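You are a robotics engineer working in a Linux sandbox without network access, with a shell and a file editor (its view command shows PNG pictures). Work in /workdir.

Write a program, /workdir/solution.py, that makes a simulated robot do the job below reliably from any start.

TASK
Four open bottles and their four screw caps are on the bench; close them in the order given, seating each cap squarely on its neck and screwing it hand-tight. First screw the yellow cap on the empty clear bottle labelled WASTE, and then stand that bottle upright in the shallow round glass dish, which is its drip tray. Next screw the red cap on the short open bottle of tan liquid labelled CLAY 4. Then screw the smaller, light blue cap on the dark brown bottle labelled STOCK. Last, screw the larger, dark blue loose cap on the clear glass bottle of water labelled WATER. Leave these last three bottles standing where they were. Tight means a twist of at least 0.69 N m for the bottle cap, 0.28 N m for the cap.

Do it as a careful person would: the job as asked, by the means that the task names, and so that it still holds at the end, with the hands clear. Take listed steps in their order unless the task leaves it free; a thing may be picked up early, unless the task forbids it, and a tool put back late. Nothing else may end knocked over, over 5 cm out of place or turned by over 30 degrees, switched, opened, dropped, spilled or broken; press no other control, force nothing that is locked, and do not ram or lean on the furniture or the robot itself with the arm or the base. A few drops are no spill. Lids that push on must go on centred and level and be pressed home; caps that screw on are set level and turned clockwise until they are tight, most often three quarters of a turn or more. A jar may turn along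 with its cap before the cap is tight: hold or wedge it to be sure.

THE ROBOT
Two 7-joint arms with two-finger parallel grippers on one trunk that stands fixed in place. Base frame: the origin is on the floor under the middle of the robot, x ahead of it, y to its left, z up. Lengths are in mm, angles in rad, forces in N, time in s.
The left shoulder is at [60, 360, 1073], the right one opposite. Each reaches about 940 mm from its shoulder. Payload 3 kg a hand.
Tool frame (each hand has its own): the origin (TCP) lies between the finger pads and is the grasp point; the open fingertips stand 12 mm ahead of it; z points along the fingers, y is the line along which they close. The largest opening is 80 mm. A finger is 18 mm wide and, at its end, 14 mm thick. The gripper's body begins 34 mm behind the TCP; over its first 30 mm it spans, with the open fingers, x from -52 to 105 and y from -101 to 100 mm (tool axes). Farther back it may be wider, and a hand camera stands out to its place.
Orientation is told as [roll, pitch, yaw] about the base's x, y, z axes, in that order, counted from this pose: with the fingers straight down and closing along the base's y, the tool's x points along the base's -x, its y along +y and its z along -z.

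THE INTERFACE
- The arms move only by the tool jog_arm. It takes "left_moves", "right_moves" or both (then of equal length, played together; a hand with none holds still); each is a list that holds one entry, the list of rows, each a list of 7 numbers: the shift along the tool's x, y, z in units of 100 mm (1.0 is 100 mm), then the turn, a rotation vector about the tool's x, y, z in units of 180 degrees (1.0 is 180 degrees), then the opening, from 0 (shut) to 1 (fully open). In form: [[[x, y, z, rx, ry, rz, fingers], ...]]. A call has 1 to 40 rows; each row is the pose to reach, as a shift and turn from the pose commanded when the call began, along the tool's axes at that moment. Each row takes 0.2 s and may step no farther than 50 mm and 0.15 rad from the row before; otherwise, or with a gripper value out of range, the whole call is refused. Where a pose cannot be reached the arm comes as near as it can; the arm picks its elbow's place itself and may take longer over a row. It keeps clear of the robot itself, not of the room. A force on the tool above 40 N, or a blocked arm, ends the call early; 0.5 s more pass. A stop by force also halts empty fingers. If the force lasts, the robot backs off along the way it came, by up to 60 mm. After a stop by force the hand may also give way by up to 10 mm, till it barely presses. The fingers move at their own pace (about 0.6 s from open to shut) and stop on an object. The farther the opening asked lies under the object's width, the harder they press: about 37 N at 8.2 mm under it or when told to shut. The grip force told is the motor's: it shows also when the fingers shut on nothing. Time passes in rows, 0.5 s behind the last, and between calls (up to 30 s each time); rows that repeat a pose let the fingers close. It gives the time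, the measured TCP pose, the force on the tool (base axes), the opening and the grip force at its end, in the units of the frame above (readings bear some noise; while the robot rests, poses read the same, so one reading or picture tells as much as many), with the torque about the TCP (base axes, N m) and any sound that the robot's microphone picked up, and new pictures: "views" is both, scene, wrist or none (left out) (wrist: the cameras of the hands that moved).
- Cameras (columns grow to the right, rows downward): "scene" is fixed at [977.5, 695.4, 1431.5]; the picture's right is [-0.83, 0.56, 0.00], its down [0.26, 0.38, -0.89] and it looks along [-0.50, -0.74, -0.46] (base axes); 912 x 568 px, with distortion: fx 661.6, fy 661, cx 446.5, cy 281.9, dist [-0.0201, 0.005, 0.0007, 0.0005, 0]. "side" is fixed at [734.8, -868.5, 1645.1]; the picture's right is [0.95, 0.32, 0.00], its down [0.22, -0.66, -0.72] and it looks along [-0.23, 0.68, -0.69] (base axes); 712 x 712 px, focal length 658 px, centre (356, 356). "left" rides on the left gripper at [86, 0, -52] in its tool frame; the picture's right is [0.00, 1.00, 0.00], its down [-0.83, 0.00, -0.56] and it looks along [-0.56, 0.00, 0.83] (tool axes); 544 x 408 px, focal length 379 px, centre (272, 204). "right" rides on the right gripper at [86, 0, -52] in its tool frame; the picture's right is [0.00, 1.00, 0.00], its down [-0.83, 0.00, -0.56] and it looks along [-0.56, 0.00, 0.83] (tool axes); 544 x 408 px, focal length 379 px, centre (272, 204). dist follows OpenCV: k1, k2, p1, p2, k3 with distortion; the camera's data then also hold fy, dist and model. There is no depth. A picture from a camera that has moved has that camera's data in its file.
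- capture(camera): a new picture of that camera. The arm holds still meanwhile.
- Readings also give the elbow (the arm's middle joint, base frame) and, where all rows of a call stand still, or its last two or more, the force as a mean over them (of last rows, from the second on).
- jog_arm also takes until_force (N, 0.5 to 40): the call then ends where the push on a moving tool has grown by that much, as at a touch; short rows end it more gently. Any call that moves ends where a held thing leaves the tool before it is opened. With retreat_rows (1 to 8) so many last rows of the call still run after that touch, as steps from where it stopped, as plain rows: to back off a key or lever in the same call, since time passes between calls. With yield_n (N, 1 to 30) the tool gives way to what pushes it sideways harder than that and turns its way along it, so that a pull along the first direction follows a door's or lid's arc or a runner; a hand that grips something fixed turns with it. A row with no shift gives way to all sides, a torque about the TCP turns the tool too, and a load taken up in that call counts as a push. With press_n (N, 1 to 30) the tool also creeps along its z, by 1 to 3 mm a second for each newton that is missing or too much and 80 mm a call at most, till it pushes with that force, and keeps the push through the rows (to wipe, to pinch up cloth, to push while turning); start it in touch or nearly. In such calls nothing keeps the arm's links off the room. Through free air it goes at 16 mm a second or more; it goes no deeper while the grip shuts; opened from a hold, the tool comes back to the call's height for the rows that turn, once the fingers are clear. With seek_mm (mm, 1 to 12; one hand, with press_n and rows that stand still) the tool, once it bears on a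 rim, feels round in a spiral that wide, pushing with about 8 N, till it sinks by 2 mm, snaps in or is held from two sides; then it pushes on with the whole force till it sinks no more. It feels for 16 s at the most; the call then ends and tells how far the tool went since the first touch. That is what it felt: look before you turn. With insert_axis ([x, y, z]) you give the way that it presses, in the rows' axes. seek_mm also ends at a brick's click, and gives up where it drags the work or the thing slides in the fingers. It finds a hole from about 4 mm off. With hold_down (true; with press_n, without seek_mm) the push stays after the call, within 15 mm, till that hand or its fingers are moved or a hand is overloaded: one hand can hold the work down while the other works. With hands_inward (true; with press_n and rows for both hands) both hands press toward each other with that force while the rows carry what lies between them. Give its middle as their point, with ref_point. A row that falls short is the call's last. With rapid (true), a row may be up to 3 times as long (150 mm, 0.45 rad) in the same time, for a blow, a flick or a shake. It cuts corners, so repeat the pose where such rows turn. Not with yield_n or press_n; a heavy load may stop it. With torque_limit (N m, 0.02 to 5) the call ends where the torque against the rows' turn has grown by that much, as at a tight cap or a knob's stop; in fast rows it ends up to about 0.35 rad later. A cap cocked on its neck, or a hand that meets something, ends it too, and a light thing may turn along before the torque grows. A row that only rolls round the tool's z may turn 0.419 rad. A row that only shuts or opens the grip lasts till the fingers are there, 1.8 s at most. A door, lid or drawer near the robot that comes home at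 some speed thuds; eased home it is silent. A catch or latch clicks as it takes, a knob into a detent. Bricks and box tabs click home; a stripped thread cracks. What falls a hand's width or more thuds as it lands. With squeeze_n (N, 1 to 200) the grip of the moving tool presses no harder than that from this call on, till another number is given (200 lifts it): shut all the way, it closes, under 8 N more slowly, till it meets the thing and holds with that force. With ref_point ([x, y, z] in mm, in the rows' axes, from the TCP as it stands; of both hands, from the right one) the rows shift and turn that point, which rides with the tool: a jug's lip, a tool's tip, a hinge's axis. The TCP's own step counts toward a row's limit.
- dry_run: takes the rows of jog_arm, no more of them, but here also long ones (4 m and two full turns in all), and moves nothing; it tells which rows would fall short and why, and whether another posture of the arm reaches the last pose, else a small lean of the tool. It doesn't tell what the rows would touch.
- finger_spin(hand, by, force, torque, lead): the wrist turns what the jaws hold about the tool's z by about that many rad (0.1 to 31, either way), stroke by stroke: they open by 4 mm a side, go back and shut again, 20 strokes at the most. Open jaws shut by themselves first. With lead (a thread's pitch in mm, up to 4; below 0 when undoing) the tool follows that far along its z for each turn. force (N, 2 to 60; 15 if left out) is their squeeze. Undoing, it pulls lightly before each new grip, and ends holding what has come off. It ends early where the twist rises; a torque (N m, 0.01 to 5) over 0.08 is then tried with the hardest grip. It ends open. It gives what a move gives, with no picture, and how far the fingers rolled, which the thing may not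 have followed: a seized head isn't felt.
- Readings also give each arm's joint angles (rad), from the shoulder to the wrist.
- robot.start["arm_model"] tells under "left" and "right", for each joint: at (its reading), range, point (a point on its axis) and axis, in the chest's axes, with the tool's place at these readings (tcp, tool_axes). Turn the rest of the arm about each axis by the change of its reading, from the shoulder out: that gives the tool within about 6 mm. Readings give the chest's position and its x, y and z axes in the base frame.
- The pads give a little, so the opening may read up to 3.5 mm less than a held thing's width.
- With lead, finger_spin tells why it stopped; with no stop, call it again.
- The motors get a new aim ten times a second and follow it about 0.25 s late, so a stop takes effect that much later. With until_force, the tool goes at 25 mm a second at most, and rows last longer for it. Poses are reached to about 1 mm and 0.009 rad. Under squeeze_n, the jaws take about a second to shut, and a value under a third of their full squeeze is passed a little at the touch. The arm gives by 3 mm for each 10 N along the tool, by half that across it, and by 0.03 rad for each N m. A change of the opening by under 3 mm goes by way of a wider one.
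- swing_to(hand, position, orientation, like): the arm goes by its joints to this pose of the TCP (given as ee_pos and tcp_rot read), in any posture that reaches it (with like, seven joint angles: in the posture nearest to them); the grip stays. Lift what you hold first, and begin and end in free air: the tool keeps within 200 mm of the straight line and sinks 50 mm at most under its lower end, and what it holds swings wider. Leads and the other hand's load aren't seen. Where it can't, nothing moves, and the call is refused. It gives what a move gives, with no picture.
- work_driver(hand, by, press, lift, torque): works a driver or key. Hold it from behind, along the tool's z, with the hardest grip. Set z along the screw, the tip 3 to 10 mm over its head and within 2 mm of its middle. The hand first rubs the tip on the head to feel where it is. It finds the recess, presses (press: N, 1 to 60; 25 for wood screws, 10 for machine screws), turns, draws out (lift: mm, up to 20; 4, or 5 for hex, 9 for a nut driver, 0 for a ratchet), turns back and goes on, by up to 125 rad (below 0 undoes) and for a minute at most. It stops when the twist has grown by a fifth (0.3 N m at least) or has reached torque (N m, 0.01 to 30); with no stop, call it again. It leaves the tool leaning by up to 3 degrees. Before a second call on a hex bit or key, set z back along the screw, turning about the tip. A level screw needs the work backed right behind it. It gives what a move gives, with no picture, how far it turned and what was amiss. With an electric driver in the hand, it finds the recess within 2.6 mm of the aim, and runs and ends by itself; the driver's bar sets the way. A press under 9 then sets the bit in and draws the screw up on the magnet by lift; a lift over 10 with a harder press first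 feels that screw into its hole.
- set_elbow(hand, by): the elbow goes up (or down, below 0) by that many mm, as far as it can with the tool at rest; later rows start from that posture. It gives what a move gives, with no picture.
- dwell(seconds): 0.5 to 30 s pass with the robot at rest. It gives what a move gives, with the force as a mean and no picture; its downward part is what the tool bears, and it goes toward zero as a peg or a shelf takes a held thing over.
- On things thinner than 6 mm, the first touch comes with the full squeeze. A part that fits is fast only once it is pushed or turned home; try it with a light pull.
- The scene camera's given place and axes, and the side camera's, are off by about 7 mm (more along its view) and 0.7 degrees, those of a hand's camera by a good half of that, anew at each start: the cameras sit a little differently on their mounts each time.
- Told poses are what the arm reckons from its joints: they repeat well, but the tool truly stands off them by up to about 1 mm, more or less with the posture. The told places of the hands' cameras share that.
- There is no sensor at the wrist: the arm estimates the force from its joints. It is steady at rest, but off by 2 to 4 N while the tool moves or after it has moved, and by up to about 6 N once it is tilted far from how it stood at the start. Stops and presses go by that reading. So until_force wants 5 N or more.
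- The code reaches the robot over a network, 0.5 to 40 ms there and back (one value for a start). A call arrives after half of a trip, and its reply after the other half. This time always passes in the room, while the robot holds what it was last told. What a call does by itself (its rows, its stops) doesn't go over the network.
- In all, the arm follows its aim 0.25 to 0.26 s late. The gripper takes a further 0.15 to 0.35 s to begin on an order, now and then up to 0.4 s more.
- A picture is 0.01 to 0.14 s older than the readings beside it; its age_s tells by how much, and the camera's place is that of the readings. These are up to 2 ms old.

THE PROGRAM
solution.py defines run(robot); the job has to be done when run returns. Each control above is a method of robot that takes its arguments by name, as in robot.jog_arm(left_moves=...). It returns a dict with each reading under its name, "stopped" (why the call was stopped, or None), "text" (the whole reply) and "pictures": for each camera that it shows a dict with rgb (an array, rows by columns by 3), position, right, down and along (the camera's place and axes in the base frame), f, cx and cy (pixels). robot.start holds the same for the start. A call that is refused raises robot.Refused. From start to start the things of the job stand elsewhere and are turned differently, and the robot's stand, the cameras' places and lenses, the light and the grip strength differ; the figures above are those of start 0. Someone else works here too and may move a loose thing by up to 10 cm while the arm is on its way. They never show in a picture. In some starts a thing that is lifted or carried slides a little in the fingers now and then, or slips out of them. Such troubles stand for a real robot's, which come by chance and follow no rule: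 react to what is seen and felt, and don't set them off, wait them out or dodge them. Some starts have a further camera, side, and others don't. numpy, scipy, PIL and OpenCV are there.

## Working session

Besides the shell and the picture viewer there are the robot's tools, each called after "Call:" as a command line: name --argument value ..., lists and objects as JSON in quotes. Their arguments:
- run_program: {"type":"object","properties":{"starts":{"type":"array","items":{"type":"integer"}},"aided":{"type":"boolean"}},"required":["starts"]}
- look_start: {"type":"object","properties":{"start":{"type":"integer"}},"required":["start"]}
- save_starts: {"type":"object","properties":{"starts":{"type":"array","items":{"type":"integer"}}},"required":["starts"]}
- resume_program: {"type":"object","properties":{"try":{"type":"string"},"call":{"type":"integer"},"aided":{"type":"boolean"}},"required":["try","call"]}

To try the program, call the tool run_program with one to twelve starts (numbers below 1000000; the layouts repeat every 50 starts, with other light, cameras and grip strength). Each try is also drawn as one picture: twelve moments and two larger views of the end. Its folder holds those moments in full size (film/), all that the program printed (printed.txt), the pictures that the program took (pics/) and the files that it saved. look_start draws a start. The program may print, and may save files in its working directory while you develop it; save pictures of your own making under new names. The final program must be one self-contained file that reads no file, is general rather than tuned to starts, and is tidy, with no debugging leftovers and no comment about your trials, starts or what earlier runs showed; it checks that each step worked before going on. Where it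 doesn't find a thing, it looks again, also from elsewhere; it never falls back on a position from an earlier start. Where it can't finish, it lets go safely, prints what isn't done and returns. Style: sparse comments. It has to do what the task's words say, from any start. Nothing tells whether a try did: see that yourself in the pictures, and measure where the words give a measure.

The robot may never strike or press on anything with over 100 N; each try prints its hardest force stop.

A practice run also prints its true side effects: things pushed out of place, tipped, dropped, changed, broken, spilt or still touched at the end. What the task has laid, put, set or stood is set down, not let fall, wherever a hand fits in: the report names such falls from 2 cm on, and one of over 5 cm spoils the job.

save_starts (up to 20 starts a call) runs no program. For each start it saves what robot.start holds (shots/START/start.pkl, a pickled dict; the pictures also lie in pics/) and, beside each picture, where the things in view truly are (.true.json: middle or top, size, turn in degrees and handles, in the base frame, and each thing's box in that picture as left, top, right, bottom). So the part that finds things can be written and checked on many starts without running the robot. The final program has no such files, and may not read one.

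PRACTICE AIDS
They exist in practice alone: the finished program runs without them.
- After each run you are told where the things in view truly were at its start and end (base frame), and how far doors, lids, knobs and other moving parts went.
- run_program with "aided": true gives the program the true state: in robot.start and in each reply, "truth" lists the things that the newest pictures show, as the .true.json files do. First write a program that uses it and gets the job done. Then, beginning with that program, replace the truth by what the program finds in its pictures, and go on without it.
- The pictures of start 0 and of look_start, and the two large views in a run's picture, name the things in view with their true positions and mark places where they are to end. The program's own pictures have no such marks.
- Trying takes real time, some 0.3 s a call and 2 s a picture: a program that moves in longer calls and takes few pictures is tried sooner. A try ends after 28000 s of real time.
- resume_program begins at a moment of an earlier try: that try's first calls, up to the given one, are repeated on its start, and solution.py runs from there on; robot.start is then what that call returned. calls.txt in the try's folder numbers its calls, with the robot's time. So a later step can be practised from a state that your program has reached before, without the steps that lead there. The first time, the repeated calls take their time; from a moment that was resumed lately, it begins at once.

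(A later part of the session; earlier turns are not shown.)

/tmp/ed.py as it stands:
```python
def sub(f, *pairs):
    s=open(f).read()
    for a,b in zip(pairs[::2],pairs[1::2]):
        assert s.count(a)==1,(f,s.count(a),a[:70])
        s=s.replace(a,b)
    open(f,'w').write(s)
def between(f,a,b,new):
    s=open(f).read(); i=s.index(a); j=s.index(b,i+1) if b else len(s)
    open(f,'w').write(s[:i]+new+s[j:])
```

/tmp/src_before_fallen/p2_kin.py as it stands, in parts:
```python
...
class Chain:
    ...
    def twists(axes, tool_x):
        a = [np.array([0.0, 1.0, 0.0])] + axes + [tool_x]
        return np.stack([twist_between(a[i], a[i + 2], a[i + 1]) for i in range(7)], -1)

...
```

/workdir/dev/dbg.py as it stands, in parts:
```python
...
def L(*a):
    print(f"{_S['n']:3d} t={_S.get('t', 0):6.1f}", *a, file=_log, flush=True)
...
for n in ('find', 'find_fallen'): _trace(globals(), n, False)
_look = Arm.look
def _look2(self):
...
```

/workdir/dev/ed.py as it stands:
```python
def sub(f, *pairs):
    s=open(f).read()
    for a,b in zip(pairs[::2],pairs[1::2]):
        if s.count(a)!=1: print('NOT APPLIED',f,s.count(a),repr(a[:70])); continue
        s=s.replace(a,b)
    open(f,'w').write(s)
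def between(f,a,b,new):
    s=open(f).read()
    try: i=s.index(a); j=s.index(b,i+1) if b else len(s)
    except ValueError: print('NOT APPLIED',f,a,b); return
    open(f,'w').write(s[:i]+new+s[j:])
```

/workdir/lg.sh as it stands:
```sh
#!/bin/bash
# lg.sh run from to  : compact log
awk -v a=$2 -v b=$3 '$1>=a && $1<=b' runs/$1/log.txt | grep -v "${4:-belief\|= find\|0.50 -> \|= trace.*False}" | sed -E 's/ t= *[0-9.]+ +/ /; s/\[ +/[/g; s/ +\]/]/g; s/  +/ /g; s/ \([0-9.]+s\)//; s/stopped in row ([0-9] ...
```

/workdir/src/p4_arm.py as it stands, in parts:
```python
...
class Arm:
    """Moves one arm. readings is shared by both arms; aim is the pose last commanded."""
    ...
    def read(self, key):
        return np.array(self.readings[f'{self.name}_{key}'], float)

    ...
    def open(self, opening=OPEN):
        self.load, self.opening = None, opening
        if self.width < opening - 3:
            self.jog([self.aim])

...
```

Call:
run_program --starts '[78,25,26,29,50,52,56,58,60,61,62,63]'

```text
start 78: the program ran to its end; ended at 971 s after 500 calls; force stops 0; side effects: none; picture: runs/016_start78/film.png
truly, at the start (base frame, mm): waste bottle middle [717.0, -26.0, 970.0], turned -84.0 degrees; petri dish middle [687.0, -357.0, 907.0], turned 79.0 degrees; sample bottle middle [741.0, 132.0, 957.0], turned 145.0 degrees; lab bottle middle [841.0, 17.0, 968.0], turned 63.0 degrees; water bottle middle [803.0, -199.0, 970.0], turned -68.0 degrees; bottle cap middle [680.0, 230.0, 915.0], turned -90.0 degrees; bottle cap middle [750.0, 310.0, 913.0], turned -90.0 degrees; bottle cap middle [670.0, -230.0, 913.0], turned -90.0 degrees; cap middle [670.0, -110.0, 913.0], turned -90.0 degrees; long capillary tube middle [923.0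, -396.0, 1072.0]; green capillary tube middle [934.0, -343.0, 1037.0]; medium capillary tube middle [950.0, -280.0, 1072.0]; tube cap middle [989.0, 270.0, 966.0], turned -90.0 degrees; gas manifold middle [921.0, -265.0, 994.0], turned -90.0 degrees
truly, at the end (base frame, mm): waste bottle middle [686.0, -358.0, 974.0], turned -118.0 degrees; petri dish middle [687.0, -357.0, 907.0], turned 79.0 degrees; sample bottle middle [741.0, 129.0, 957.0], turned 130.0 degrees; lab bottle middle [843.0, 17.0, 968.0], turned 45.0 degrees; water bottle middle [802.0, -201.0, 970.0], turned -76.0 degrees
truly, parts that move: centrifuge mains switch turns from -12 (shut) to 12 (open) degrees: -12 at the start, -12 to -12 on the way, -12 at the end; top drawer slides from 0 (shut) to 475 (open) mm: 0 at the start, 0 to 0 on the way, 0 at the end
!! 219 release_hold it found no way there; nothing moved
All four bottles are closed.
real 1301 s, cpu 19 s, calls 499, views 66

start 25: the program ran to its end; ended at 867 s after 434 calls; force stops 0; side effects: none; picture: runs/016_start25/film.png
truly, at the start (base frame, mm): waste bottle middle [680.0, 134.0, 970.0], turned -87.0 degrees; petri dish middle [715.0, -480.0, 907.0], turned 60.0 degrees; sample bottle middle [789.0, 118.0, 957.0], turned 93.0 degrees; lab bottle middle [741.0, -30.0, 968.0], turned -13.0 degrees; water bottle middle [720.0, -261.0, 970.0], turned -103.0 degrees; bottle cap middle [620.0, -230.0, 913.0], turned -90.0 degrees; medium capillary tube middle [900.0, -279.0, 1072.0]; cap middle [620.0, -110.0, 913.0], turned -90.0 degrees; long capillary tube middle [873.0, -396.0, 1072.0]; bottle cap middle [630.0, 230.0, 915.0], turned -90.0 degrees; green capillary tube middle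 [884.0, -343.0, 1037.0]; gas manifold middle [872.0, -265.0, 994.0], turned -90.0 degrees; bottle cap middle [700.0, 310.0, 913.0], turned -90.0 degrees; vial head middle [911.0, -296.0, 1000.0], turned -90.0 degrees; vial head middle [897.0, -357.0, 995.0], turned -90.0 degrees; vial head middle [919.0, -233.0, 998.0], turned -90.0 degrees
truly, at the end (base frame, mm): waste bottle middle [715.0, -479.0, 974.0], turned -148.0 degrees; petri dish middle [715.0, -480.0, 907.0], turned 60.0 degrees; sample bottle middle [788.0, 119.0, 957.0], turned 73.0 degrees; lab bottle middle [743.0, -30.0, 968.0], turned -28.0 degrees; water bottle middle [720.0, -262.0, 970.0], turned -110.0 degrees
truly, parts that move: centrifuge mains switch turns from -12 (shut) to 12 (open) degrees: -12 at the start, -12 to -12 on the way, -12 at the end; top drawer slides from 0 (shut) to 475 (open) mm: 0 at the start, 0 to 0 on the way, 0 at the end
All four bottles are closed.
real 1211 s, cpu 18 s, calls 434, views 60

start 26: the program ran to its end; ended at 869 s after 426 calls; force stops 0; side effects: none; picture: runs/016_start26/film.png
truly, at the start (base frame, mm): waste bottle middle [610.0, 23.0, 970.0], turned 69.0 degrees; petri dish middle [734.0, -612.0, 907.0], turned -119.0 degrees; sample bottle middle [777.0, 38.0, 957.0], turned -102.0 degrees; lab bottle middle [728.0, -104.0, 968.0], turned -54.0 degrees; water bottle middle [750.0, -261.0, 970.0], turned -67.0 degrees; bottle cap middle [630.0, 180.0, 915.0], turned -90.0 degrees; bottle cap middle [620.0, -280.0, 913.0], turned -90.0 degrees; bottle cap middle [700.0, 260.0, 913.0], turned -90.0 degrees; cap middle [620.0, -160.0, 913.0], turned -90.0 degrees; long capillary tube middle [873.0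, -446.0, 1072.0]; medium capillary tube middle [900.0, -330.0, 1072.0]; green capillary tube middle [884.0, -393.0, 1037.0]; gas manifold middle [871.0, -315.0, 994.0], turned -90.0 degrees; vial head middle [910.0, -347.0, 1000.0], turned -90.0 degrees; vial head middle [897.0, -407.0, 995.0], turned -90.0 degrees; vial head middle [919.0, -283.0, 998.0], turned -90.0 degrees
truly, at the end (base frame, mm): waste bottle middle [732.0, -611.0, 974.0], turned 1.0 degrees; petri dish middle [734.0, -612.0, 907.0], turned -119.0 degrees; sample bottle middle [778.0, 38.0, 957.0], turned -119.0 degrees; lab bottle middle [729.0, -103.0, 968.0], turned -59.0 degrees; water bottle middle [751.0, -261.0, 970.0], turned -81.0 degrees
truly, parts that move: centrifuge mains switch turns from -12 (shut) to 12 (open) degrees: -12 at the start, -12 to -12 on the way, -12 at the end; centrifuge stop button slides from 0 (shut) to 3 (open) mm: -0 at the start, -0 to -0 on the way, -0 at the end; centrifuge lid turns from 0 (shut) to 100 (open) degrees: -0 at the start, -0 to -0 on the way, -0 at the end; top drawer slides from 0 (shut) to 475 (open) mm: 0 at the start, 0 to 0 on the way, 0 at the end
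All four bottles are closed.
real 1157 s, cpu 25 s, calls 426, views 65

start 29: the program ran to its end; ended at 757 s after 365 calls; force stops 0; side effects: none; picture: runs/016_start29/film.png
truly, at the start (base frame, mm): waste bottle middle [602.0, 57.0, 970.0], turned 173.0 degrees; petri dish middle [567.0, -425.0, 907.0], turned -25.0 degrees; sample bottle middle [718.0, 73.0, 957.0], turned 98.0 degrees; lab bottle middle [671.0, -88.0, 968.0], turned 64.0 degrees; water bottle middle [688.0, -363.0, 970.0], turned -34.0 degrees; bottle cap middle [570.0, -280.0, 913.0], turned -90.0 degrees; cap middle [570.0, -160.0, 913.0], turned -90.0 degrees; bottle cap middle [580.0, 180.0, 915.0], turned -90.0 degrees; medium capillary tube middle [850.0, -329.0, 1072.0]; long capillary tube middle [823.0, -446.0, 1072.0]; green capillary tube middle [834.0, -393.0, 1037.0]; gas manifold middle [822.0, -315.0, 994.0], turned -90.0 degrees; bottle cap middle [650.0, 260.0, 913.0], turned -90.0 degrees; vial head middle [869.0, -283.0, 998.0], turned -90.0 degrees; vial head middle [861.0, -346.0, 1000.0], turned -90.0 degrees; vial head middle [847.0, -407.0, 995.0], turned -90.0 degrees
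truly, at the end (base frame, mm): waste bottle middle [567.0, -425.0, 974.0], turned 123.0 degrees; petri dish middle [567.0, -425.0, 907.0], turned -25.0 degrees; sample bottle middle [719.0, 73.0, 957.0], turned 84.0 degrees; lab bottle middle [670.0, -89.0, 968.0], turned 61.0 degrees; water bottle middle [688.0, -363.0, 970.0], turned -40.0 degrees; centrifuge mains switch middle [746.0, 485.0, 941.0], turned to -12.0 degrees (shut -12.0, open 12.0); centrifuge stop button middle [748.0, 522.0, 942.0], slid to -0.0 (shut 0.0, open 3.0); bottle cap middle [567.0, -425.0, 1034.0], turned -99.0 degrees
truly, parts that move: centrifuge mains switch turns from -12 (shut) to 12 (open) degrees: -12 at the start, -12 to -12 on the way, -12 at the end; centrifuge stop button slides from 0 (shut) to 3 (open) mm: -0 at the start, -0 to -0 on the way, -0 at the end; centrifuge start button slides from 0 (shut) to 3 (open) mm: -0 at the start, -0 to -0 on the way, -0 at the end; centrifuge lid turns from 0 (shut) to 100 (open) degrees: -0 at the start, -0 to -0 on the way, -0 at the end; top drawer slides from 0 (shut) to 475 (open) mm: 0 at the start, 0 to 0 on the way, 0 at the end
All four bottles are closed.
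real 1065 s, cpu 16 s, calls 365, views 58

start 50: the program ran to its end; ended at 739 s after 365 calls; force stops 0; side effects: none; picture: runs/016_start50/film.png
truly, at the start (base frame, mm): waste bottle middle [582.0, 72.0, 970.0], turned -176.0 degrees; petri dish middle [639.0, -504.0, 907.0], turned -153.0 degrees; sample bottle middle [680.0, 145.0, 957.0], turned -172.0 degrees; lab bottle middle [681.0, 27.0, 968.0], turned 8.0 degrees; water bottle middle [766.0, -96.0, 970.0], turned -94.0 degrees; bottle cap middle [620.0, -180.0, 913.0], turned -90.0 degrees; bottle cap middle [630.0, 280.0, 915.0], turned -90.0 degrees; cap middle [620.0, -60.0, 913.0], turned -90.0 degrees; long capillary tube middle [873.0, -346.0, 1072.0]; medium capillary tube middle [900.0, -230.0, 1072.0]; green capillary tube middle [884.0, -293.0, 1037.0]; bottle cap middle [700.0, 360.0, 913.0], turned -90.0 degrees; gas manifold middle [871.0, -215.0, 994.0], turned -90.0 degrees; vial head middle [897.0, -307.0, 995.0], turned -90.0 degrees; vial head middle [911.0, -247.0, 1000.0], turned -90.0 degrees; vial head middle [886.0, -368.0, 995.0], turned -90.0 degrees
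truly, at the end (base frame, mm): waste bottle middle [639.0, -504.0, 974.0], turned 112.0 degrees; petri dish middle [639.0, -504.0, 907.0], turned -153.0 degrees; sample bottle middle [682.0, 145.0, 957.0], turned -179.0 degrees; lab bottle middle [681.0, 19.0, 968.0], turned -4.0 degrees; water bottle middle [765.0, -98.0, 970.0], turned -108.0 degrees; bottle cap middle [639.0, -504.0, 1034.0], turned -131.0 degrees
truly, parts that move: centrifuge mains switch turns from -12 (shut) to 12 (open) degrees: -12 at the start, -12 to -12 on the way, -12 at the end; centrifuge lid turns from 0 (shut) to 100 (open) degrees: -0 at the start, -0 to -0 on the way, -0 at the end; top drawer slides from 0 (shut) to 475 (open) mm: 0 at the start, 0 to 0 on the way, 0 at the end
All four bottles are closed.
real 1078 s, cpu 16 s, calls 365, views 58

start 52: the program ran to its end; ended at 839 s after 420 calls; force stops 0; side effects: none; picture: runs/016_start52/film.png
truly, at the start (base frame, mm): waste bottle middle [587.0, 4.0, 970.0], turned 16.0 degrees; petri dish middle [695.0, -542.0, 907.0], turned 50.0 degrees; sample bottle middle [770.0, 150.0, 957.0], turned -90.0 degrees; lab bottle middle [785.0, 52.0, 968.0], turned -178.0 degrees; water bottle middle [701.0, -208.0, 970.0], turned -80.0 degrees; bottle cap middle [630.0, 230.0, 915.0], turned -90.0 degrees; bottle cap middle [620.0, -230.0, 913.0], turned -90.0 degrees; bottle cap middle [700.0, 310.0, 913.0], turned -90.0 degrees; long capillary tube middle [873.0, -396.0, 1072.0]; medium capillary tube middle [900.0, -280.0, 1072.0]; green capillary tube middle [884.0, -343.0, 1037.0]; cap middle [620.0, -110.0, 913.0], turned -90.0 degrees; gas manifold middle [871.0, -265.0, 994.0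], turned -90.0 degrees; vial head middle [897.0, -357.0, 995.0], turned -90.0 degrees; vial head middle [911.0, -297.0, 1000.0], turned -90.0 degrees; vial head middle [886.0, -418.0, 995.0], turned -90.0 degrees
truly, at the end (base frame, mm): waste bottle middle [695.0, -543.0, 974.0], turned -56.0 degrees; petri dish middle [695.0, -542.0, 907.0], turned 50.0 degrees; sample bottle middle [771.0, 151.0, 957.0], turned -111.0 degrees; lab bottle middle [784.0, 51.0, 968.0], turned 172.0 degrees; water bottle middle [702.0, -207.0, 970.0], turned -86.0 degrees
truly, parts that move: centrifuge mains switch turns from -12 (shut) to 12 (open) degrees: -12 at the start, -12 to -12 on the way, -12 at the end; top drawer slides from 0 (shut) to 475 (open) mm: 0 at the start, 0 to 0 on the way, 0 at the end
All four bottles are closed.
real 1165 s, cpu 17 s, calls 420, views 62

start 56: the program ran to its end; ended at 984 s after 483 calls; force stops 0; side effects: none; picture: runs/016_start56/film.png
truly, at the start (base frame, mm): waste bottle middle [642.0, 41.0, 970.0], turned 55.0 degrees; petri dish middle [731.0, -481.0, 907.0], turned -114.0 degrees; sample bottle middle [840.0, 135.0, 957.0], turned 77.0 degrees; lab bottle middle [750.0, -23.0, 968.0], turned -22.0 degrees; water bottle middle [816.0, -144.0, 970.0], turned -86.0 degrees; bottle cap middle [670.0, -230.0, 913.0], turned -90.0 degrees; cap middle [670.0, -110.0, 913.0], turned -90.0 degrees; bottle cap middle [680.0, 230.0, 915.0], turned -90.0 degrees; long capillary tube middle [923.0, -396.0, 1072.0]; medium capillary tube middle [950.0, -280.0, 1072.0]
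truly, at the end (base frame, mm): waste bottle middle [731.0, -481.0, 974.0], turned 8.0 degrees; petri dish middle [731.0, -481.0, 907.0], turned -114.0 degrees; sample bottle middle [840.0, 133.0, 957.0], turned 46.0 degrees; lab bottle middle [750.0, -24.0, 968.0], turned -40.0 degrees; water bottle middle [816.0, -145.0, 970.0], turned -85.0 degrees
truly, parts that move: centrifuge mains switch turns from -12 (shut) to 12 (open) degrees: -12 at the start, -12 to -12 on the way, -12 at the end; centrifuge lid turns from 0 (shut) to 100 (open) degrees: -0 at the start, -0 to -0 on the way, -0 at the end
!! 265 hover the light blue cap slipped out of the fingers
!! 394 carry the WATER bottle slipped out of the fingers
All four bottles are closed.
real 1279 s, cpu 23 s, calls 483, views 79

start 58: the program ran to its end; ended at 733 s after 366 calls; force stops 0; side effects: none; picture: runs/016_start58/film.png
truly, at the start (base frame, mm): waste bottle middle [590.0, 120.0, 970.0], turned -8.0 degrees; petri dish middle [616.0, -516.0, 907.0], turned 105.0 degrees; sample bottle middle [720.0, 200.0, 957.0], turned -90.0 degrees; lab bottle middle [720.0, 86.0, 968.0], turned 72.0 degrees; water bottle middle [718.0, -22.0, 970.0], turned 101.0 degrees; bottle cap middle [570.0, -180.0, 913.0], turned -90.0 degrees; bottle cap middle [580.0, 280.0, 915.0], turned -90.0 degrees; medium capillary tube middle [850.0, -230.0, 1072.0]; cap middle [570.0, -60.0, 913.0], turned -90.0 degrees; long capillary tube middle [823.0, -346.0, 1072.0]; green capillary tube middle [834.0, -293.0, 1037.0]; bottle cap middle [650.0, 360.0, 913.0], turned -90.0 degrees; gas manifold middle [821.0, -215.0, 994.0], turned -90.0 degrees; vial head middle [861.0, -247.0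, 1000.0], turned -90.0 degrees; vial head middle [869.0, -183.0, 998.0], turned -90.0 degrees; vial head middle [847.0, -307.0, 995.0], turned -90.0 degrees
truly, at the end (base frame, mm): waste bottle middle [616.0, -515.0, 974.0], turned -82.0 degrees; petri dish middle [616.0, -516.0, 907.0], turned 105.0 degrees; sample bottle middle [719.0, 199.0, 957.0], turned -104.0 degrees; lab bottle middle [719.0, 85.0, 968.0], turned 66.0 degrees; water bottle middle [719.0, -23.0, 970.0], turned 101.0 degrees; bottle cap middle [616.0, -515.0, 1034.0], turned -124.0 degrees
truly, parts that move: centrifuge mains switch turns from -12 (shut) to 12 (open) degrees: -12 at the start, -12 to -12 on the way, -12 at the end; centrifuge lid turns from 0 (shut) to 100 (open) degrees: -0 at the start, -0 to -0 on the way, -0 at the end
All four bottles are closed.
real 1044 s, cpu 17 s, calls 366, views 57

start 60: the program ran to its end; ended at 824 s after 415 calls; force stops 0; side effects: none; picture: runs/016_start60/film.png
truly, at the start (base frame, mm): waste bottle middle [344.0, 461.0, 970.0], turned 87.0 degrees; petri dish middle [673.0, 136.0, 907.0], turned -32.0 degrees; sample bottle middle [393.0, 632.0, 957.0], turned 52.0 degrees; lab bottle middle [522.0, 515.0, 968.0], turned -51.0 degrees; water bottle middle [590.0, 322.0, 970.0], turned -135.0 degrees; cap middle [445.0, 361.0, 913.0], turned -45.0 degrees; medium capillary tube middle [763.0, 439.0, 1072.0]; bottle cap middle [212.0, 608.0, 915.0], turned -45.0 degrees; vial head middle [744.0, 485.0, 998.0], turned -45.0 degrees; bottle cap middle [530.0, 276.0, 913.0], turned -45.0 degrees; glass vial middle [746.0, 485.0, 958.0], turned -45.0 degrees; gas manifold middle [733.0,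 429.0, 994.0], turned -45.0 degrees; vial head middle [783.0, 434.0, 1000.0], turned -45.0 degrees; bottle cap middle [205.0, 714.0, 913.0], turned -45.0 degrees; tube cap middle [402.0, 855.0, 966.0], turned -45.0 degrees; green capillary tube middle [797.0, 383.0, 1037.0]
truly, at the end (base frame, mm): waste bottle middle [673.0, 136.0, 974.0], turned 35.0 degrees; petri dish middle [673.0, 136.0, 907.0], turned -32.0 degrees; sample bottle middle [395.0, 632.0, 957.0], turned 29.0 degrees; lab bottle middle [523.0, 513.0, 968.0], turned -60.0 degrees; water bottle middle [590.0, 322.0, 970.0], turned -143.0 degrees; bottle cap middle [395.0, 632.0, 1001.0], turned 76.0 degrees; tube cap middle [374.0, 883.0, 966.0], turned -45.0 degrees; tube cap middle [402.0, 855.0, 966.0], turned -45.0 degrees; tube cap middle [346.0, 911.0, 966.0], turned -45.0 degrees; tube cap middle [317.0, 940.0, 966.0], turned -45.0 degrees; sample tube middle [374.0, 883.0, 936.0], turned -45.0 degrees; sample tube middle [402.0, 855.0, 936.0], turned -45.0 degrees; sample tube middle [346.0, 911.0, 936.0], turned -45.0 degrees; sample tube middle [317.0, 940.0, 936.0], turned -45.0 degrees; tube stand middle [346.0, 884.0, 915.0], turned -45.0 degrees; centrifuge mains switch middle [114.0, 941.0, 941.0], turned to -12.0 degrees (shut -12.0, open 12.0)
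truly, parts that move: pressure knob turns from 0 (shut) to 270 (open) degrees: 135 at the start, 135 to 135 on the way, 135 at the end; centrifuge mains switch turns from -12 (shut) to 12 (open) degrees: -12 at the start, -12 to -12 on the way, -12 at the end; centrifuge lid turns from 0 (shut) to 100 (open) degrees: -0 at the start, -0 to -0 on the way, -0 at the end; centrifuge start button slides from 0 (shut) to 3 (open) mm: -0 at the start, -0 to -0 on the way, -0 at the end; centrifuge stop button slides from 0 (shut) to 3 (open) mm: -0 at the start, -0 to -0 on the way, -0 at the end; top drawer slides from 0 (shut) to 475 (open) mm: 0 at the start, 0 to 0 on the way, 0 at the end
All four bottles are closed.
real 1174 s, cpu 38 s, calls 415, views 74

start 61: the program ran to its end; ended at 760 s after 373 calls; force stops 0; side effects: none; picture: runs/016_start61/film.png
truly, at the start (base frame, mm): waste bottle middle [594.0, 126.0, 970.0], turned 69.0 degrees; petri dish middle [608.0, -504.0, 907.0], turned 88.0 degrees; sample bottle middle [710.0, 134.0, 957.0], turned -29.0 degrees; lab bottle middle [721.0, -110.0, 968.0], turned 63.0 degrees; water bottle middle [709.0, -303.0, 970.0], turned 46.0 degrees; bottle cap middle [630.0, 230.0, 915.0], turned -90.0 degrees; bottle cap middle [700.0, 310.0, 913.0], turned -90.0 degrees; bottle cap middle [620.0, -230.0, 913.0], turned -90.0 degrees; long capillary tube middle [873.0, -396.0, 1072.0]; medium capillary tube middle [900.0, -280.0, 1072.0]; cap middle [620.0, -110.0, 913.0], turned -90.0 degrees; green capillary tube middle [884.0, -343.0, 1037.0]; gas manifold middle [871.0, -265.0, 994.0], turned -90.0 degrees; tube cap middle [939.0, 270.0, 966.0], turned -90.0 degrees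; vial head middle [897.0, -357.0, 995.0], turned -90.0 degrees
truly, at the end (base frame, mm): waste bottle middle [607.0, -505.0, 974.0], turned 4.0 degrees; petri dish middle [608.0, -504.0, 907.0], turned 88.0 degrees; sample bottle middle [709.0, 136.0, 957.0], turned -53.0 degrees; lab bottle middle [720.0, -108.0, 968.0], turned 60.0 degrees; water bottle middle [710.0, -303.0, 970.0], turned 33.0 degrees; bottle cap middle [607.0, -505.0, 1034.0], turned -114.0 degrees
truly, parts that move: centrifuge mains switch turns from -12 (shut) to 12 (open) degrees: -12 at the start, -12 to -12 on the way, -12 at the end; centrifuge lid turns from 0 (shut) to 100 (open) degrees: -0 at the start, -0 to -0 on the way, -0 at the end; top drawer slides from 0 (shut) to 475 (open) mm: 0 at the start, 0 to 0 on the way, 0 at the end
All four bottles are closed.
real 1081 s, cpu 16 s, calls 373, views 58

start 62: the program ran to its end; ended at 727 s after 346 calls; force stops 0; side effects: none; picture: runs/016_start62/film.png
truly, at the start (base frame, mm): waste bottle middle [662.0, -27.0, 970.0], turned 10.0 degrees; petri dish middle [640.0, -486.0, 907.0], turned 157.0 degrees; sample bottle middle [584.0, 157.0, 957.0], turned 107.0 degrees; lab bottle middle [726.0, 79.0, 968.0], turned 17.0 degrees; water bottle middle [699.0, -190.0, 970.0], turned -56.0 degrees; bottle cap middle [580.0, 280.0, 915.0], turned -90.0 degrees; long capillary tube middle [823.0, -346.0, 1072.0]; medium capillary tube middle [850.0, -230.0, 1072.0]; bottle cap middle [650.0, 360.0, 913.0], turned -90.0 degrees; bottle cap middle [570.0, -180.0, 913.0], turned -90.0 degrees; cap middle [570.0, -60.0, 913.0], turned -90.0 degrees; green capillary tube middle [834.0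, -293.0, 1037.0]; gas manifold middle [821.0, -215.0, 994.0], turned -90.0 degrees; vial head middle [861.0, -247.0, 1000.0], turned -90.0 degrees; vial head middle [847.0, -307.0, 995.0], turned -90.0 degrees; vial head middle [869.0, -183.0, 998.0], turned -90.0 degrees
truly, at the end (base frame, mm): waste bottle middle [640.0, -485.0, 974.0], turned -60.0 degrees; petri dish middle [640.0, -486.0, 907.0], turned 157.0 degrees; sample bottle middle [584.0, 157.0, 957.0], turned 98.0 degrees; lab bottle middle [726.0, 79.0, 968.0], turned -12.0 degrees; water bottle middle [698.0, -188.0, 970.0], turned -70.0 degrees; bottle cap middle [640.0, -485.0, 1034.0], turned -133.0 degrees; bottle cap middle [584.0, 157.0, 1001.0], turned -21.0 degrees
truly, parts that move: centrifuge mains switch turns from -12 (shut) to 12 (open) degrees: -12 at the start, -12 to -12 on the way, -12 at the end; top drawer slides from 0 (shut) to 475 (open) mm: 0 at the start, 0 to 0 on the way, 0 at the end
All four bottles are closed.
real 1011 s, cpu 16 s, calls 346, views 52

start 63: the program ran to its end; ended at 873 s after 444 calls; force stops 0; side effects: none; picture: runs/016_start63/film.png
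truly, at the start (base frame, mm): waste bottle middle [654.0, 85.0, 970.0], turned 113.0 degrees; petri dish middle [677.0, -427.0, 907.0], turned -97.0 degrees; sample bottle middle [770.0, 100.0, 957.0], turned -90.0 degrees; lab bottle middle [784.0, -8.0, 968.0], turned 98.0 degrees; water bottle middle [739.0, -242.0, 970.0], turned -8.0 degrees; bottle cap middle [620.0, -280.0, 913.0], turned -90.0 degrees; bottle cap middle [630.0, 180.0, 915.0], turned -90.0 degrees; bottle cap middle [700.0, 260.0, 913.0], turned -90.0 degrees; cap middle [620.0, -160.0, 913.0], turned -90.0 degrees; centrifuge mains switch middle [796.0, 485.0, 941.0], turned to -12.0 degrees (shut -12.0, open 12.0); centrifuge stop button middle [798.0, 522.0, 942.0], slid to -0.0 (shut 0.0, open 3.0); tube cap middle [939.0, 260.0, 966.0], turned -90.0 degrees; tube cap middle [939.0, 300.0, 966.0], turned -90.0 degrees; tube cap middle [939.0, 220.0, 966.0], turned -90.0 degrees; tube cap middle [939.0, 340.0, 966.0], turned -90.0 degrees; medium capillary tube middle [900.0, -329.0, 1072.0]
truly, at the end (base frame, mm): waste bottle middle [677.0, -427.0, 974.0], turned 60.0 degrees; petri dish middle [677.0, -427.0, 907.0], turned -97.0 degrees; sample bottle middle [771.0, 99.0, 957.0], turned -111.0 degrees; lab bottle middle [781.0, -8.0, 968.0], turned 76.0 degrees; water bottle middle [738.0, -243.0, 970.0], turned -16.0 degrees
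truly, parts that move: centrifuge mains switch turns from -12 (shut) to 12 (open) degrees: -12 at the start, -12 to -12 on the way, -12 at the end; centrifuge stop button slides from 0 (shut) to 3 (open) mm: -0 at the start, -0 to -0 on the way, -0 at the end; centrifuge start button slides from 0 (shut) to 3 (open) mm: -0 at the start, -0 to -0 on the way, -0 at the end; top drawer slides from 0 (shut) to 475 (open) mm: 0 at the start, 0 to 0 on the way, 0 at the end
All four bottles are closed.
real 1186 s, cpu 20 s, calls 444, views 62
```

```bash
cd /workdir && for r in 014_start1 014_start18 014_start3 014_start24; do echo $r; grep -E "TRUE (sample|lab|water)|>> (start_thread|turn_home|carry|take_hold|release_hold)" runs/$r/log.txt | sed -E 's/ t= *[0-9.]+ +/ /; s/ +/ /g' | awk '{ if ($2=="TRUE") printf "[%s %s %s] ", $1,$3,$8; else printf "%s ", substr($3,1,7)} END {print ""}'; done; W=330 ./lg.sh 016_start78 213 224; grep -oh "q3=[-0-9.]*" runs/016*/log.txt | sort | uniq -c | sort -t= -k2 -n | awk '{printf "%s:%s ", $2,$1}'
```

```text
014_start1
[3 sample -99.0] [3 lab -89.0] [3 water 92.0] [32 sample -30.0] start_t take_ho turn_ho release carry start_t [153 sample -101.0] carry [163 sample -102.0] take_ho [172 sample -102.0] turn_ho release [207 sample -112.0] carry [217 sample -111.0] [222 sample -111.0] start_t [251 lab -102.0] take_ho turn_ho release [290 lab -102.0] start_t [325 water 75.0] take_ho turn_ho release [376 water 63.0] 
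014_start18
[3 sample 11.0] [3 lab 162.0] [3 water -5.0] start_t take_ho turn_ho release carry start_t [145 sample -13.0] carry [152 sample -13.0] take_ho [162 sample -13.0] turn_ho release carry [209 sample -14.0] [214 sample -14.0] start_t [251 lab 140.0] carry [258 lab 144.0] take_ho [267 lab 144.0] turn_ho release [332 lab 143.0] carry [343 lab 140.0] [348 lab 140.0] start_t [371 water -5.0] take_ho turn_ho release [412 water -6.0] 
014_start3
[3 sample 3.0] [3 lab -173.0] [3 water 11.0] start_t take_ho turn_ho release carry start_t [151 sample -6.0] carry [158 sample -6.0] take_ho [167 sample -6.0] turn_ho release [204 sample -6.0] carry [214 sample -6.0] [219 sample -6.0] start_t [240 lab 175.0] take_ho turn_ho release [288 lab 173.0] start_t [316 water 5.0] take_ho turn_ho release [361 water 2.0] 
014_start24
[3 sample -90.0] [3 lab -97.0] [3 water 122.0] start_t take_ho turn_ho release carry start_t [155 sample -102.0] take_ho turn_ho release [222 sample -105.0] start_t [251 lab -107.0] take_ho turn_ho release [300 lab -110.0] start_t [332 water 109.0] carry [342 water 108.0] take_ho [351 water 108.0] turn_ho release [388 water 107.0] carry [397 water 108.0] [402 water 108.0] 
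213 l 1 p=[741.2 130.1 1009.6] r=[0.1 9.8 -14.5] F=[1.3 -0.6 -1.2] M=[0.16 0.27 0.1] w=71.6 g=0.1 q3=0.6 | other F=[-1.2 1.9 0.7] M=[-0.04 -0.19 0.15] q=[-0.01 0.82 0.56 1.08 -0.37 1.52 0.24]
213 >> let_go left
214 l 4 p=[740.8 130.6 1085.1] r=[0.1 9.7 -14.5] F=[0.6 -0.6 0.] M=[0.1 0.25 0.01] w=71.6 g=0.0 q3=0.6 | other F=[-1.3 2.2 0.4] M=[-0.08 -0.16 0.17] q=[0.05 0.82 0.55 0.85 -0.36 1.71 0.21]
215 l 13 p=[462.4 499.3 1289.] r=[-0.3 -0.1 19.5] F=[2.6 -0.2 -0.2] M=[0. 0.18 -0.16] w=71.6 g=0.0 q3=0.3 | other F=[2.1 0.6 1.1] M=[-0.13 -0.21 0.3] q=[-0.71 -0.41 0.28 1.91 0.12 1.62 -0.1]
216 l 1 p=[466.2 502.1 1290.3] r=[-0.1 0. 19.4] F=[0. -2.1 -0.4] M=[0.3 -0.07 0.01] w=71.6 g=0.0 q3=0.3 | other F=[1.4 -0.6 1.1] M=[-0.08 -0.09 0.29] q=[-0.71 -0.39 0.29 1.89 0.11 1.62 -0.1]
216 >> release_hold 
217 r 1 p=[737.5 130. 958.1] r=[-6.7 89.7 172.4] F=[1.7 -0.1 0.5] M=[-0.08 -0.22 0.23] w=79.8 g=0.0 q3=-0.4 | other F=[0.1 -1.5 -0.4] M=[0.28 -0.12 0.01] q=[1.01 0.92 -0.38 1.38 -1.97 0.82 -0.61]
218 r 6 p=[684.3 131.2 959.] r=[-11.1 89.7 168.1] F=[0.9 1.1 0.1] M=[-0.1 -0.21 0.08] w=79.8 g=0.1 q3=-0.4 | other F=[0.7 0.4 -0.8] M=[0.1 -0.02 0.09] q=[1.1 0.81 -0.38 1.57 -1.98 0.91 -0.56]
219 r 11 p=[652.9 131.2 1200.8] r=[0.6 89.6 179.8] F=[1. 1. -0.7] M=[-0.1 -0.46 0.19] w=79.8 g=0.2 q3=-0.4 | other F=[2. -1.3 0.2] M=[0.25 0.26 0.12] q=[1.14 0.38 -0.38 1.65 -1.84 0.83 -0.98]
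219 !! TROUBLE release_hold Refused('it found no way there; nothing moved')
219 >> recover 
219 >> let_go left
219 >> release_hold 
220 r 1 p=[652.2 131.6 1199.3] r=[-161. 89.7 18.7] F=[1.5 0.4 -0.3] M=[-0.16 -0.46 0.2] w=79.8 g=0.2 q3=-0.4 | other F=[1.8 -2.2 0.8] M=[0.36 0.26 0.12] q=[1.14 0.38 -0.38 1.66 -1.87 0.83 -0.95]
221 swi r 0 p=[369.9 -658.2 1289.9] r=[0.2 -0.2 -44.] F=[0.1 0.2 -1.4] M=[0.14 -0.1 0.33] w=79.8 g=0.1 q3=-0.1 | other F=[2.4 -0.5 0.3] M=[0.14 0.24 0.03] q=[-0.67 -0.38 -0.07 1.9 -0.02 1.61 0.03]
221 >> tighten CLAY 4 bottle@[741.95 130.38]^0.0 0.69
221 >> review [741.95 130.38]
221 >> overlook [754.65 -107.35] 0
222 r 14 p=[626.6 -151. 1288.5] r=[0.1 7.1 20.2] F=[0.5 -1.5 -0.5] M=[0.23 0.27 0.15] w=79.8 g=0.0 q3=0.5
223 r 1 p=[628.7 -154.8 1289.5] r=[0.1 7.1 20.1] F=[0.2 -0.2 -1.5] M=[0.1 0.22 0.12] w=79.8 g=0.0 q3=0.5
224 r 2 view p=[628.6 -154.6 1289.8] r=[0.1 7.1 20.1] F=[0.7 -0.3 -1.1] M=[0.1 0.24 0.09] w=79.8 g=0.1 q3=0.5
224 = tightening CLAY 4 bottle@[741.86 129.62]^0.0 [741.86 129.62] -> (Hold(right az 16 h 58.0 so 58 q [0.94 0.85 -0.33 1.45 -2.46 0.71 -0.28]), Stroke(left tilt -10 -119..-209)) 
224 >> take_hold CLAY 4 bottle@[741.86 129.62]^0.0 Hold(right az 16 h 58.0 so 58 q [0.94 0.85 -0.33 1.45 -2.46 0.71 -0.28])
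q3=-1.0:11 q3=-0.9:18 q3=-0.8:20 q3=-0.7:18 q3=-0.6:40 q3=-0.5:52 q3=-0.4:98 q3=-0.3:181 q3=-0.2:204 q3=-0.1:441 q3=-0.0:238 q3=0.0:292 q3=0.1:482 q3=0.2:776 q3=0.3:632 q3=0.4:508 q3=0.5:368 q3=0.6:223 q3=0.7:173 q3=0.8:102 q3=0.9:26 q3=1.0:22 q3=1.1:4 q3=1.3:3 q3=1.4:1 q3=1.5:1 q3=1.6:2 
```

View /workdir/runs/016_start56/film.png

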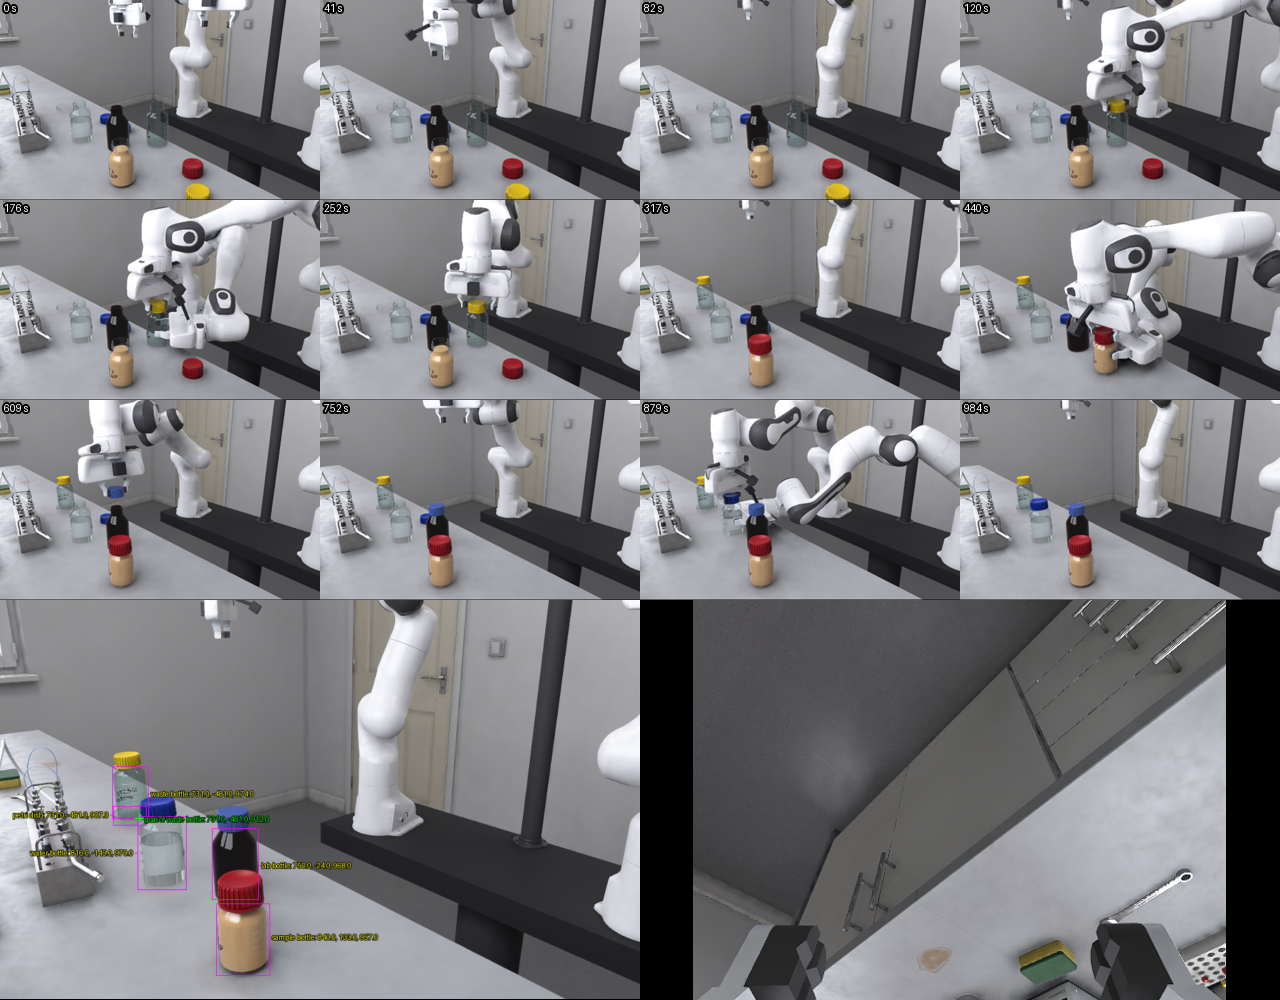

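```bash
cd /workdir && grep -E "q3=(1\.[1-9]|-1)" runs/016*/log.txt | sed -E 's/ t= *[0-9.]+ +/ /; s/ F=.* q3/ q3/; s/ +/ /g; s/\|.*//' | cut -c1-150 | head -30; cat > dev/tw.py <<'EOF'
import re,sys,glob,numpy as np
# last felt twists before each final opening in turn_home
for f in sorted(glob.glob(f'runs/{sys.argv[1]}_*/log.txt')):
    print(f[5:16], [l.split('TIGHT')[1].strip() for l in open(f) if 'TIGHT' in l])
EOF
python3 - <<'EOF'
exec(open('dev/ed.py').read())
sub('dev/dbg.py','_look = Arm.look','''_sa = surely_above
def surely_above(twists, least):
    r = _sa(twists, least)
    if r and _S.get('tw') is not twists: _S['tw'] = twists; L('TIGHT', np.array(twists[-4:]))
    return r
_look = Arm.look''')
EOF
W=150 ./lg.sh 016_start56 263 300 | grep -v "overlook\|view p=" | head -50
```

```text
runs/016_start29/log.txt: 64 swi r 0 p=[ 515.6 43. 1199.5] r=[-49.8 90. 139.4] q3=-1.0 
runs/016_start29/log.txt: 65 jog r 2 p=[ 515.8 41.8 1120.5] r=[-120.2 90. 69.4] q3=-1.0 
runs/016_start29/log.txt: 66 jog r 2 {'views': 'wrist'} p=[ 515.8 41.7 1120.8] r=[-75.2 90. 114.3] q3=-1.0 
runs/016_start29/log.txt: 99 jog r 11 p=[ 516.2 42.8 1200.6] r=[ 7.2 89.8 -163.6] q3=-1.0 
runs/016_start29/log.txt:220 swi l 0 p=[ 582.1 -75.9 1199.8] r=[-154.2 90. 17.4] q3=-1.0 
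runs/016_start29/log.txt:221 jog l 2 p=[ 583.2 -75.1 1120.5] r=[146.4 90. -42. ] q3=-1.0 
runs/016_start29/log.txt:222 jog l 2 {'views': 'wrist'} p=[ 583.1 -75. 1120.7] r=[139. 90. -49.4] q3=-1.0 
runs/016_start29/log.txt:258 jog l 11 p=[ 582.3 -75.6 1200. ] r=[-11.2 90. 160.4] q3=-1.0 
runs/016_start50/log.txt:304 swi l 0 p=[ 633.2 -135.3 1200.2] r=[-138.9 89.9 57.6] q3=-1.0 
runs/016_start60/log.txt:348 jog l 5 {'until_force': 9} p=[527.9 276.7 917.8] r=[ 0.3 -20.1 39.4] q3=1.5 (4.5s)
runs/016_start60/log.txt:349 jog l 1 {'until_force': 9} p=[530.5 275.9 918.8] r=[ 0.3 -20.1 39.9] q3=1.6 (0.5s)
runs/016_start60/log.txt:350 jog l 1 {'squeeze_n': 200.0} p=[530.6 276.4 918.9] r=[ -0.2 -19.9 40.1] q3=1.6 (1.4s)
runs/016_start60/log.txt:354 jog l 3 {'until_force': 6} p=[ 589.7 323.3 1066. ] r=[ 0.2 -20.1 55.9] q3=1.1 (1.9s)
runs/016_start60/log.txt:355 jog l 1 p=[ 589.7 323.3 1066.1] r=[ 0.2 -20.1 56. ] q3=1.1 (0.7s)
runs/016_start60/log.txt:356 jog l 18 {'until_force': 6.0} p=[ 590.3 322.9 1043.5] r=[ 0.2 -20. 55.9] q3=1.1 ['stopped in row 14 (left hand): the forc
runs/016_start60/log.txt:357 jog l 3 p=[ 590.4 322.8 1043.4] r=[ 0.2 -20.1 55.9] q3=1.1 (1.1s)
runs/016_start62/log.txt: 69 swi r 0 p=[ 574.7 -4.9 1200.3] r=[158.4 90. -36.8] q3=1.3 
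runs/016_start62/log.txt: 70 jog r 2 p=[ 574.3 -4.9 1119.3] r=[176.7 90. -18.4] q3=1.3 
runs/016_start62/log.txt: 71 jog r 2 {'views': 'wrist'} p=[ 574.2 -5.2 1119.5] r=[169.3 90. -25.9] q3=1.3 
runs/016_start62/log.txt:105 jog r 11 p=[ 575.5 -3.6 1199.3] r=[ 28.7 90. -167.1] q3=1.4 
runs/016_start63/log.txt:294 swi l 0 p=[ 698.9 -47.7 1200.1] r=[-87.5 90. 117.3] q3=-1.0 
runs/016_start63/log.txt:360 jog l 11 p=[ 698.4 -45.9 1200. ] r=[-32.2 89.8 172.6] q3=-1.0 
263 r 4 uf9 p=[669.2 -109.4 918.9] r=[0.3 -10.1 22.4] F=[-1.8 -0.9 2.1] M=[0.19 -0.08 0.26] w=71.6 g=0.0 q3=0.4
264 r 1 {'squeeze_n': 200.0} p=[669.1 -109.3 918.9] r=[0.3 -10.1 22.4] F=[-1.7 -0.8 2.] M=[0.2 -0.08 0.25] w=46.2 g=42.0 q3=0.4
264 >> seat Stroke(right tilt -10 86..-54) light blue cap@[669.53 -109.12]^0.0 STOCK bottle@[749.09 -23.44]^0.0
264 >> hover right STOCK bottle@[749.09 -23.44]^0.0 1.50 -0.17
265 r 14 p=[683.5 -90.1 1040.3] r=[-0.2 -10.3 36.6] F=[-2.9 -0.7 0.3] M=[-0.01 -0.41 0.19] w=0.0 g=31.6 q3=0.5 ['stopped in row 8 (right hand): the he
265 !! TROUBLE hover Trouble('the light blue cap slipped out of the fingers')
265 >> recover 
265 >> let_go left
265 >> let_go right
266 r 1 p=[683.3 -90.2 1040.4] r=[-0.2 -10.3 36.6] F=[-2.7 -0.9 0.] M=[-0.09 -0.45 0.25] w=72.4 g=0.0 q3=0.5
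267 r 2 p=[683. -89.8 1085.2] r=[-0.1 -10.2 36.6] F=[-1.2 -1. -0.8] M=[0.08 0.03 0.13] w=72.4 g=0.1 q3=0.5
268 r 18 p=[362.5 -668.4 1289.1] r=[-0.2 0.1 -45.7] F=[-1.9 -1.8 -0.3] M=[0.15 -0.18 0.17] w=72.4 g=0.0 q3=-0.1
269 r 1 p=[359.5 -667.4 1289.7] r=[0.3 0.2 -45.7] F=[-1.3 -1.5 -0.3] M=[0.23 -0.06 0.08] w=72.4 g=0.0 q3=-0.1
269 >> put_on light blue cap@[684.02 -89.9]^0.0 STOCK bottle@[749.09 -23.44]^0.0
269 >> review [749.09 -23.44] [684.02 -89.9]
270 r 14 p=[611.7 -169.8 1293.1] r=[0. 6.5 19.2] F=[-1.4 -2.9 -0.7] M=[0.35 -0.08 0.14] w=72.4 g=0.0 q3=0.5
271 r 1 p=[615.4 -169.8 1290.2] r=[-0.1 6.9 18.7] F=[-2.2 -1.7 -0.5] M=[0.09 -0.27 0.12] w=72.4 g=0.1 q3=0.5
273 r 14 p=[360.9 -666.2 1289.7] r=[-0.2 0.1 -45.7] F=[-2.8 -1.4 -1.2] M=[0.14 -0.3 0.12] w=72.4 g=0.0 q3=-0.1
274 l 9 p=[662.3 186. 1289.2] r=[-0.4 7.1 -16.] F=[-0.2 -1.7 -1.] M=[0.12 -0.11 -0.03] w=72.0 g=0.0 q3=0.2
275 l 1 p=[661.2 182.8 1290.5] r=[0. 6.9 -16.5] F=[-0.1 -1.2 -0.5] M=[0.15 0.1 0.] w=72.0 g=0.1 q3=0.2
276 >> empty_hands 
276 >> retrieve light blue cap@[684.02 -89.9]^0.0 STOCK bottle@[749.12 -23.37]^0.0
277 l 5 p=[567.4 -7.5 1290.2] r=[0.3 7. -35.7] F=[0.4 -0.9 -0.7] M=[0.01 0.05 -0.09] w=72.0 g=0.1 q3=0.3
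279 l 10 p=[661.3 41.6 1239.9] r=[0. 6.9 -114.2] F=[-0.1 -2. -1.3] M=[0.19 -0.16 0.01] w=72.0 g=0.1 q3=0.4
280 l 1 p=[663.7 44.1 1240.2] r=[0.1 6.9 -113.5] F=[-0.2 -1.3 -0.5] M=[0.07 -0.25 -0.08] w=72.0 g=0.1 q3=0.4
282 l 20 p=[580.9 -80. 1134.8] r=[0.2 6.7 46.3] F=[0.5 -0.7 0.4] M=[0.1 0.09 0.03] w=72.0 g=0.0 q3=0.1
283 l 1 p=[578.4 -80.1 1135.6] r=[0.2 6.8 45.3] F=[0.4 -0.5 0.9] M=[0.11 -0.05 -0.11] w=72.0 g=0.0 q3=0.1
285 l 10 p=[608.9 -42.2 1134.9] r=[-0.1 6.7 -36.7] F=[-1.2 -0.8 -0.1] M=[0.08 -0.23 -0.09] w=72.0 g=0.1 q3=0.3
287 l 10 p=[636.4 -2.6 1134.8] r=[0. 6.9 -118.6] F=[-0.8 -0.4 -0.5] M=[-0.09 -0.19 0.03] w=72.0 g=0.1 q3=0.4
289 l 12 p=[661. -83.6 1135.6] r=[0. 28.7 151.5] F=[-2.2 -1.5 -1.] M=[0.09 -0.33 0.16] w=72.0 g=0.1 q3=0.7
290 = seek_fallen light blue cap@[684.02 -89.9]^0.0 -> ([681.32 -94.93 913.], [0. -0. 1.]) 
290 = capping light blue cap@[681.32 -94.93]^0.0 -> (0.05, Stroke(right tilt -10 86..-54)) 
290 >> grasp right light blue cap@[681.32 -94.93]^0.0 0.05 -0.17
290 >> hover right light blue cap@[681.32 -94.93]^0.0 0.05 -0.17
291 l 20 p=[582.2 378. 1245.2] r=[0.1 7.9 -47.2] F=[-0.2 -1.2 0.7] M=[0.13 -0.14 -0.03] w=72.0 g=0.0 q3=0.2
292 l 8 p=[473.2 489. 1289.] r=[-0.1 -0.2 17.1] F=[1.4 -1.8 0.] M=[0.19 0.09 0.02] w=72.0 g=0.1 q3=0.1
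293 l 1 p=[470.6 488.1 1289.9] r=[-0.3 0.3 17.4] F=[1.2 -0.3 -0.1] M=[0.15 0.15 0.04] w=72.0 g=0.0 q3=0.1
294 r 18 p=[681.5 -95.3 1084.5] r=[0. -9.9 2.8] F=[-1.1 -1.2 -0.7] M=[0.19 -0.22 0.13] w=72.4 g=0.2 q3=0.5
295 = confirm light blue cap@[681.32 -94.93]^0.0 view295 -> True light blue cap@[681.64 -94.01]^0.0
295 >> grip right light blue cap@[681.64 -94.01]^0.0 [681.64 -94.01 919.]
296 r 4 uf9 p=[681.3 -94.3 918.7] r=[0. -9.9 2.8] F=[-3. -0.6 -1.] M=[0.23 -0.4 0.08] w=72.4 g=0.1 q3=0.4
297 r 1 {'squeeze_n': 200.0} p=[681.4 -94.4 918.7] r=[0. -9.9 2.8] F=[-3.2 -0.6 -1.] M=[0.2 -0.37 0.2] w=45.2 g=41.8 q3=0.4
297 >> seat Stroke(right tilt -10 86..-54) light blue cap@[681.66 -94.39]^0.0 STOCK bottle@[749.12 -23.37]^0.0
297 >> hover right STOCK bottle@[749.12 -23.37]^0.0 1.50 -0.17
298 r 16 p=[749. -23.1 1090.4] r=[-0.1 -10. 85.7] F=[-2.3 -2.5 -1.8] M=[0.19 -0.18 0.05] w=45.2 g=42.3 q3=0.7
299 = confirm STOCK bottle@[749.12 -23.37]^0.0 view299 -> True STOCK bottle@[749.2 -22.95]^0.0
299 = gauge_cap right view299 -> True 
300 r 1 uf9 p=[749.6 -23.8 1067.9] r=[0. -10.2 85.6] F=[-2.4 -1.2 -0.3] M=[0.14 -0.14 0.17] w=45.2 g=42.7 q3=0.7
```

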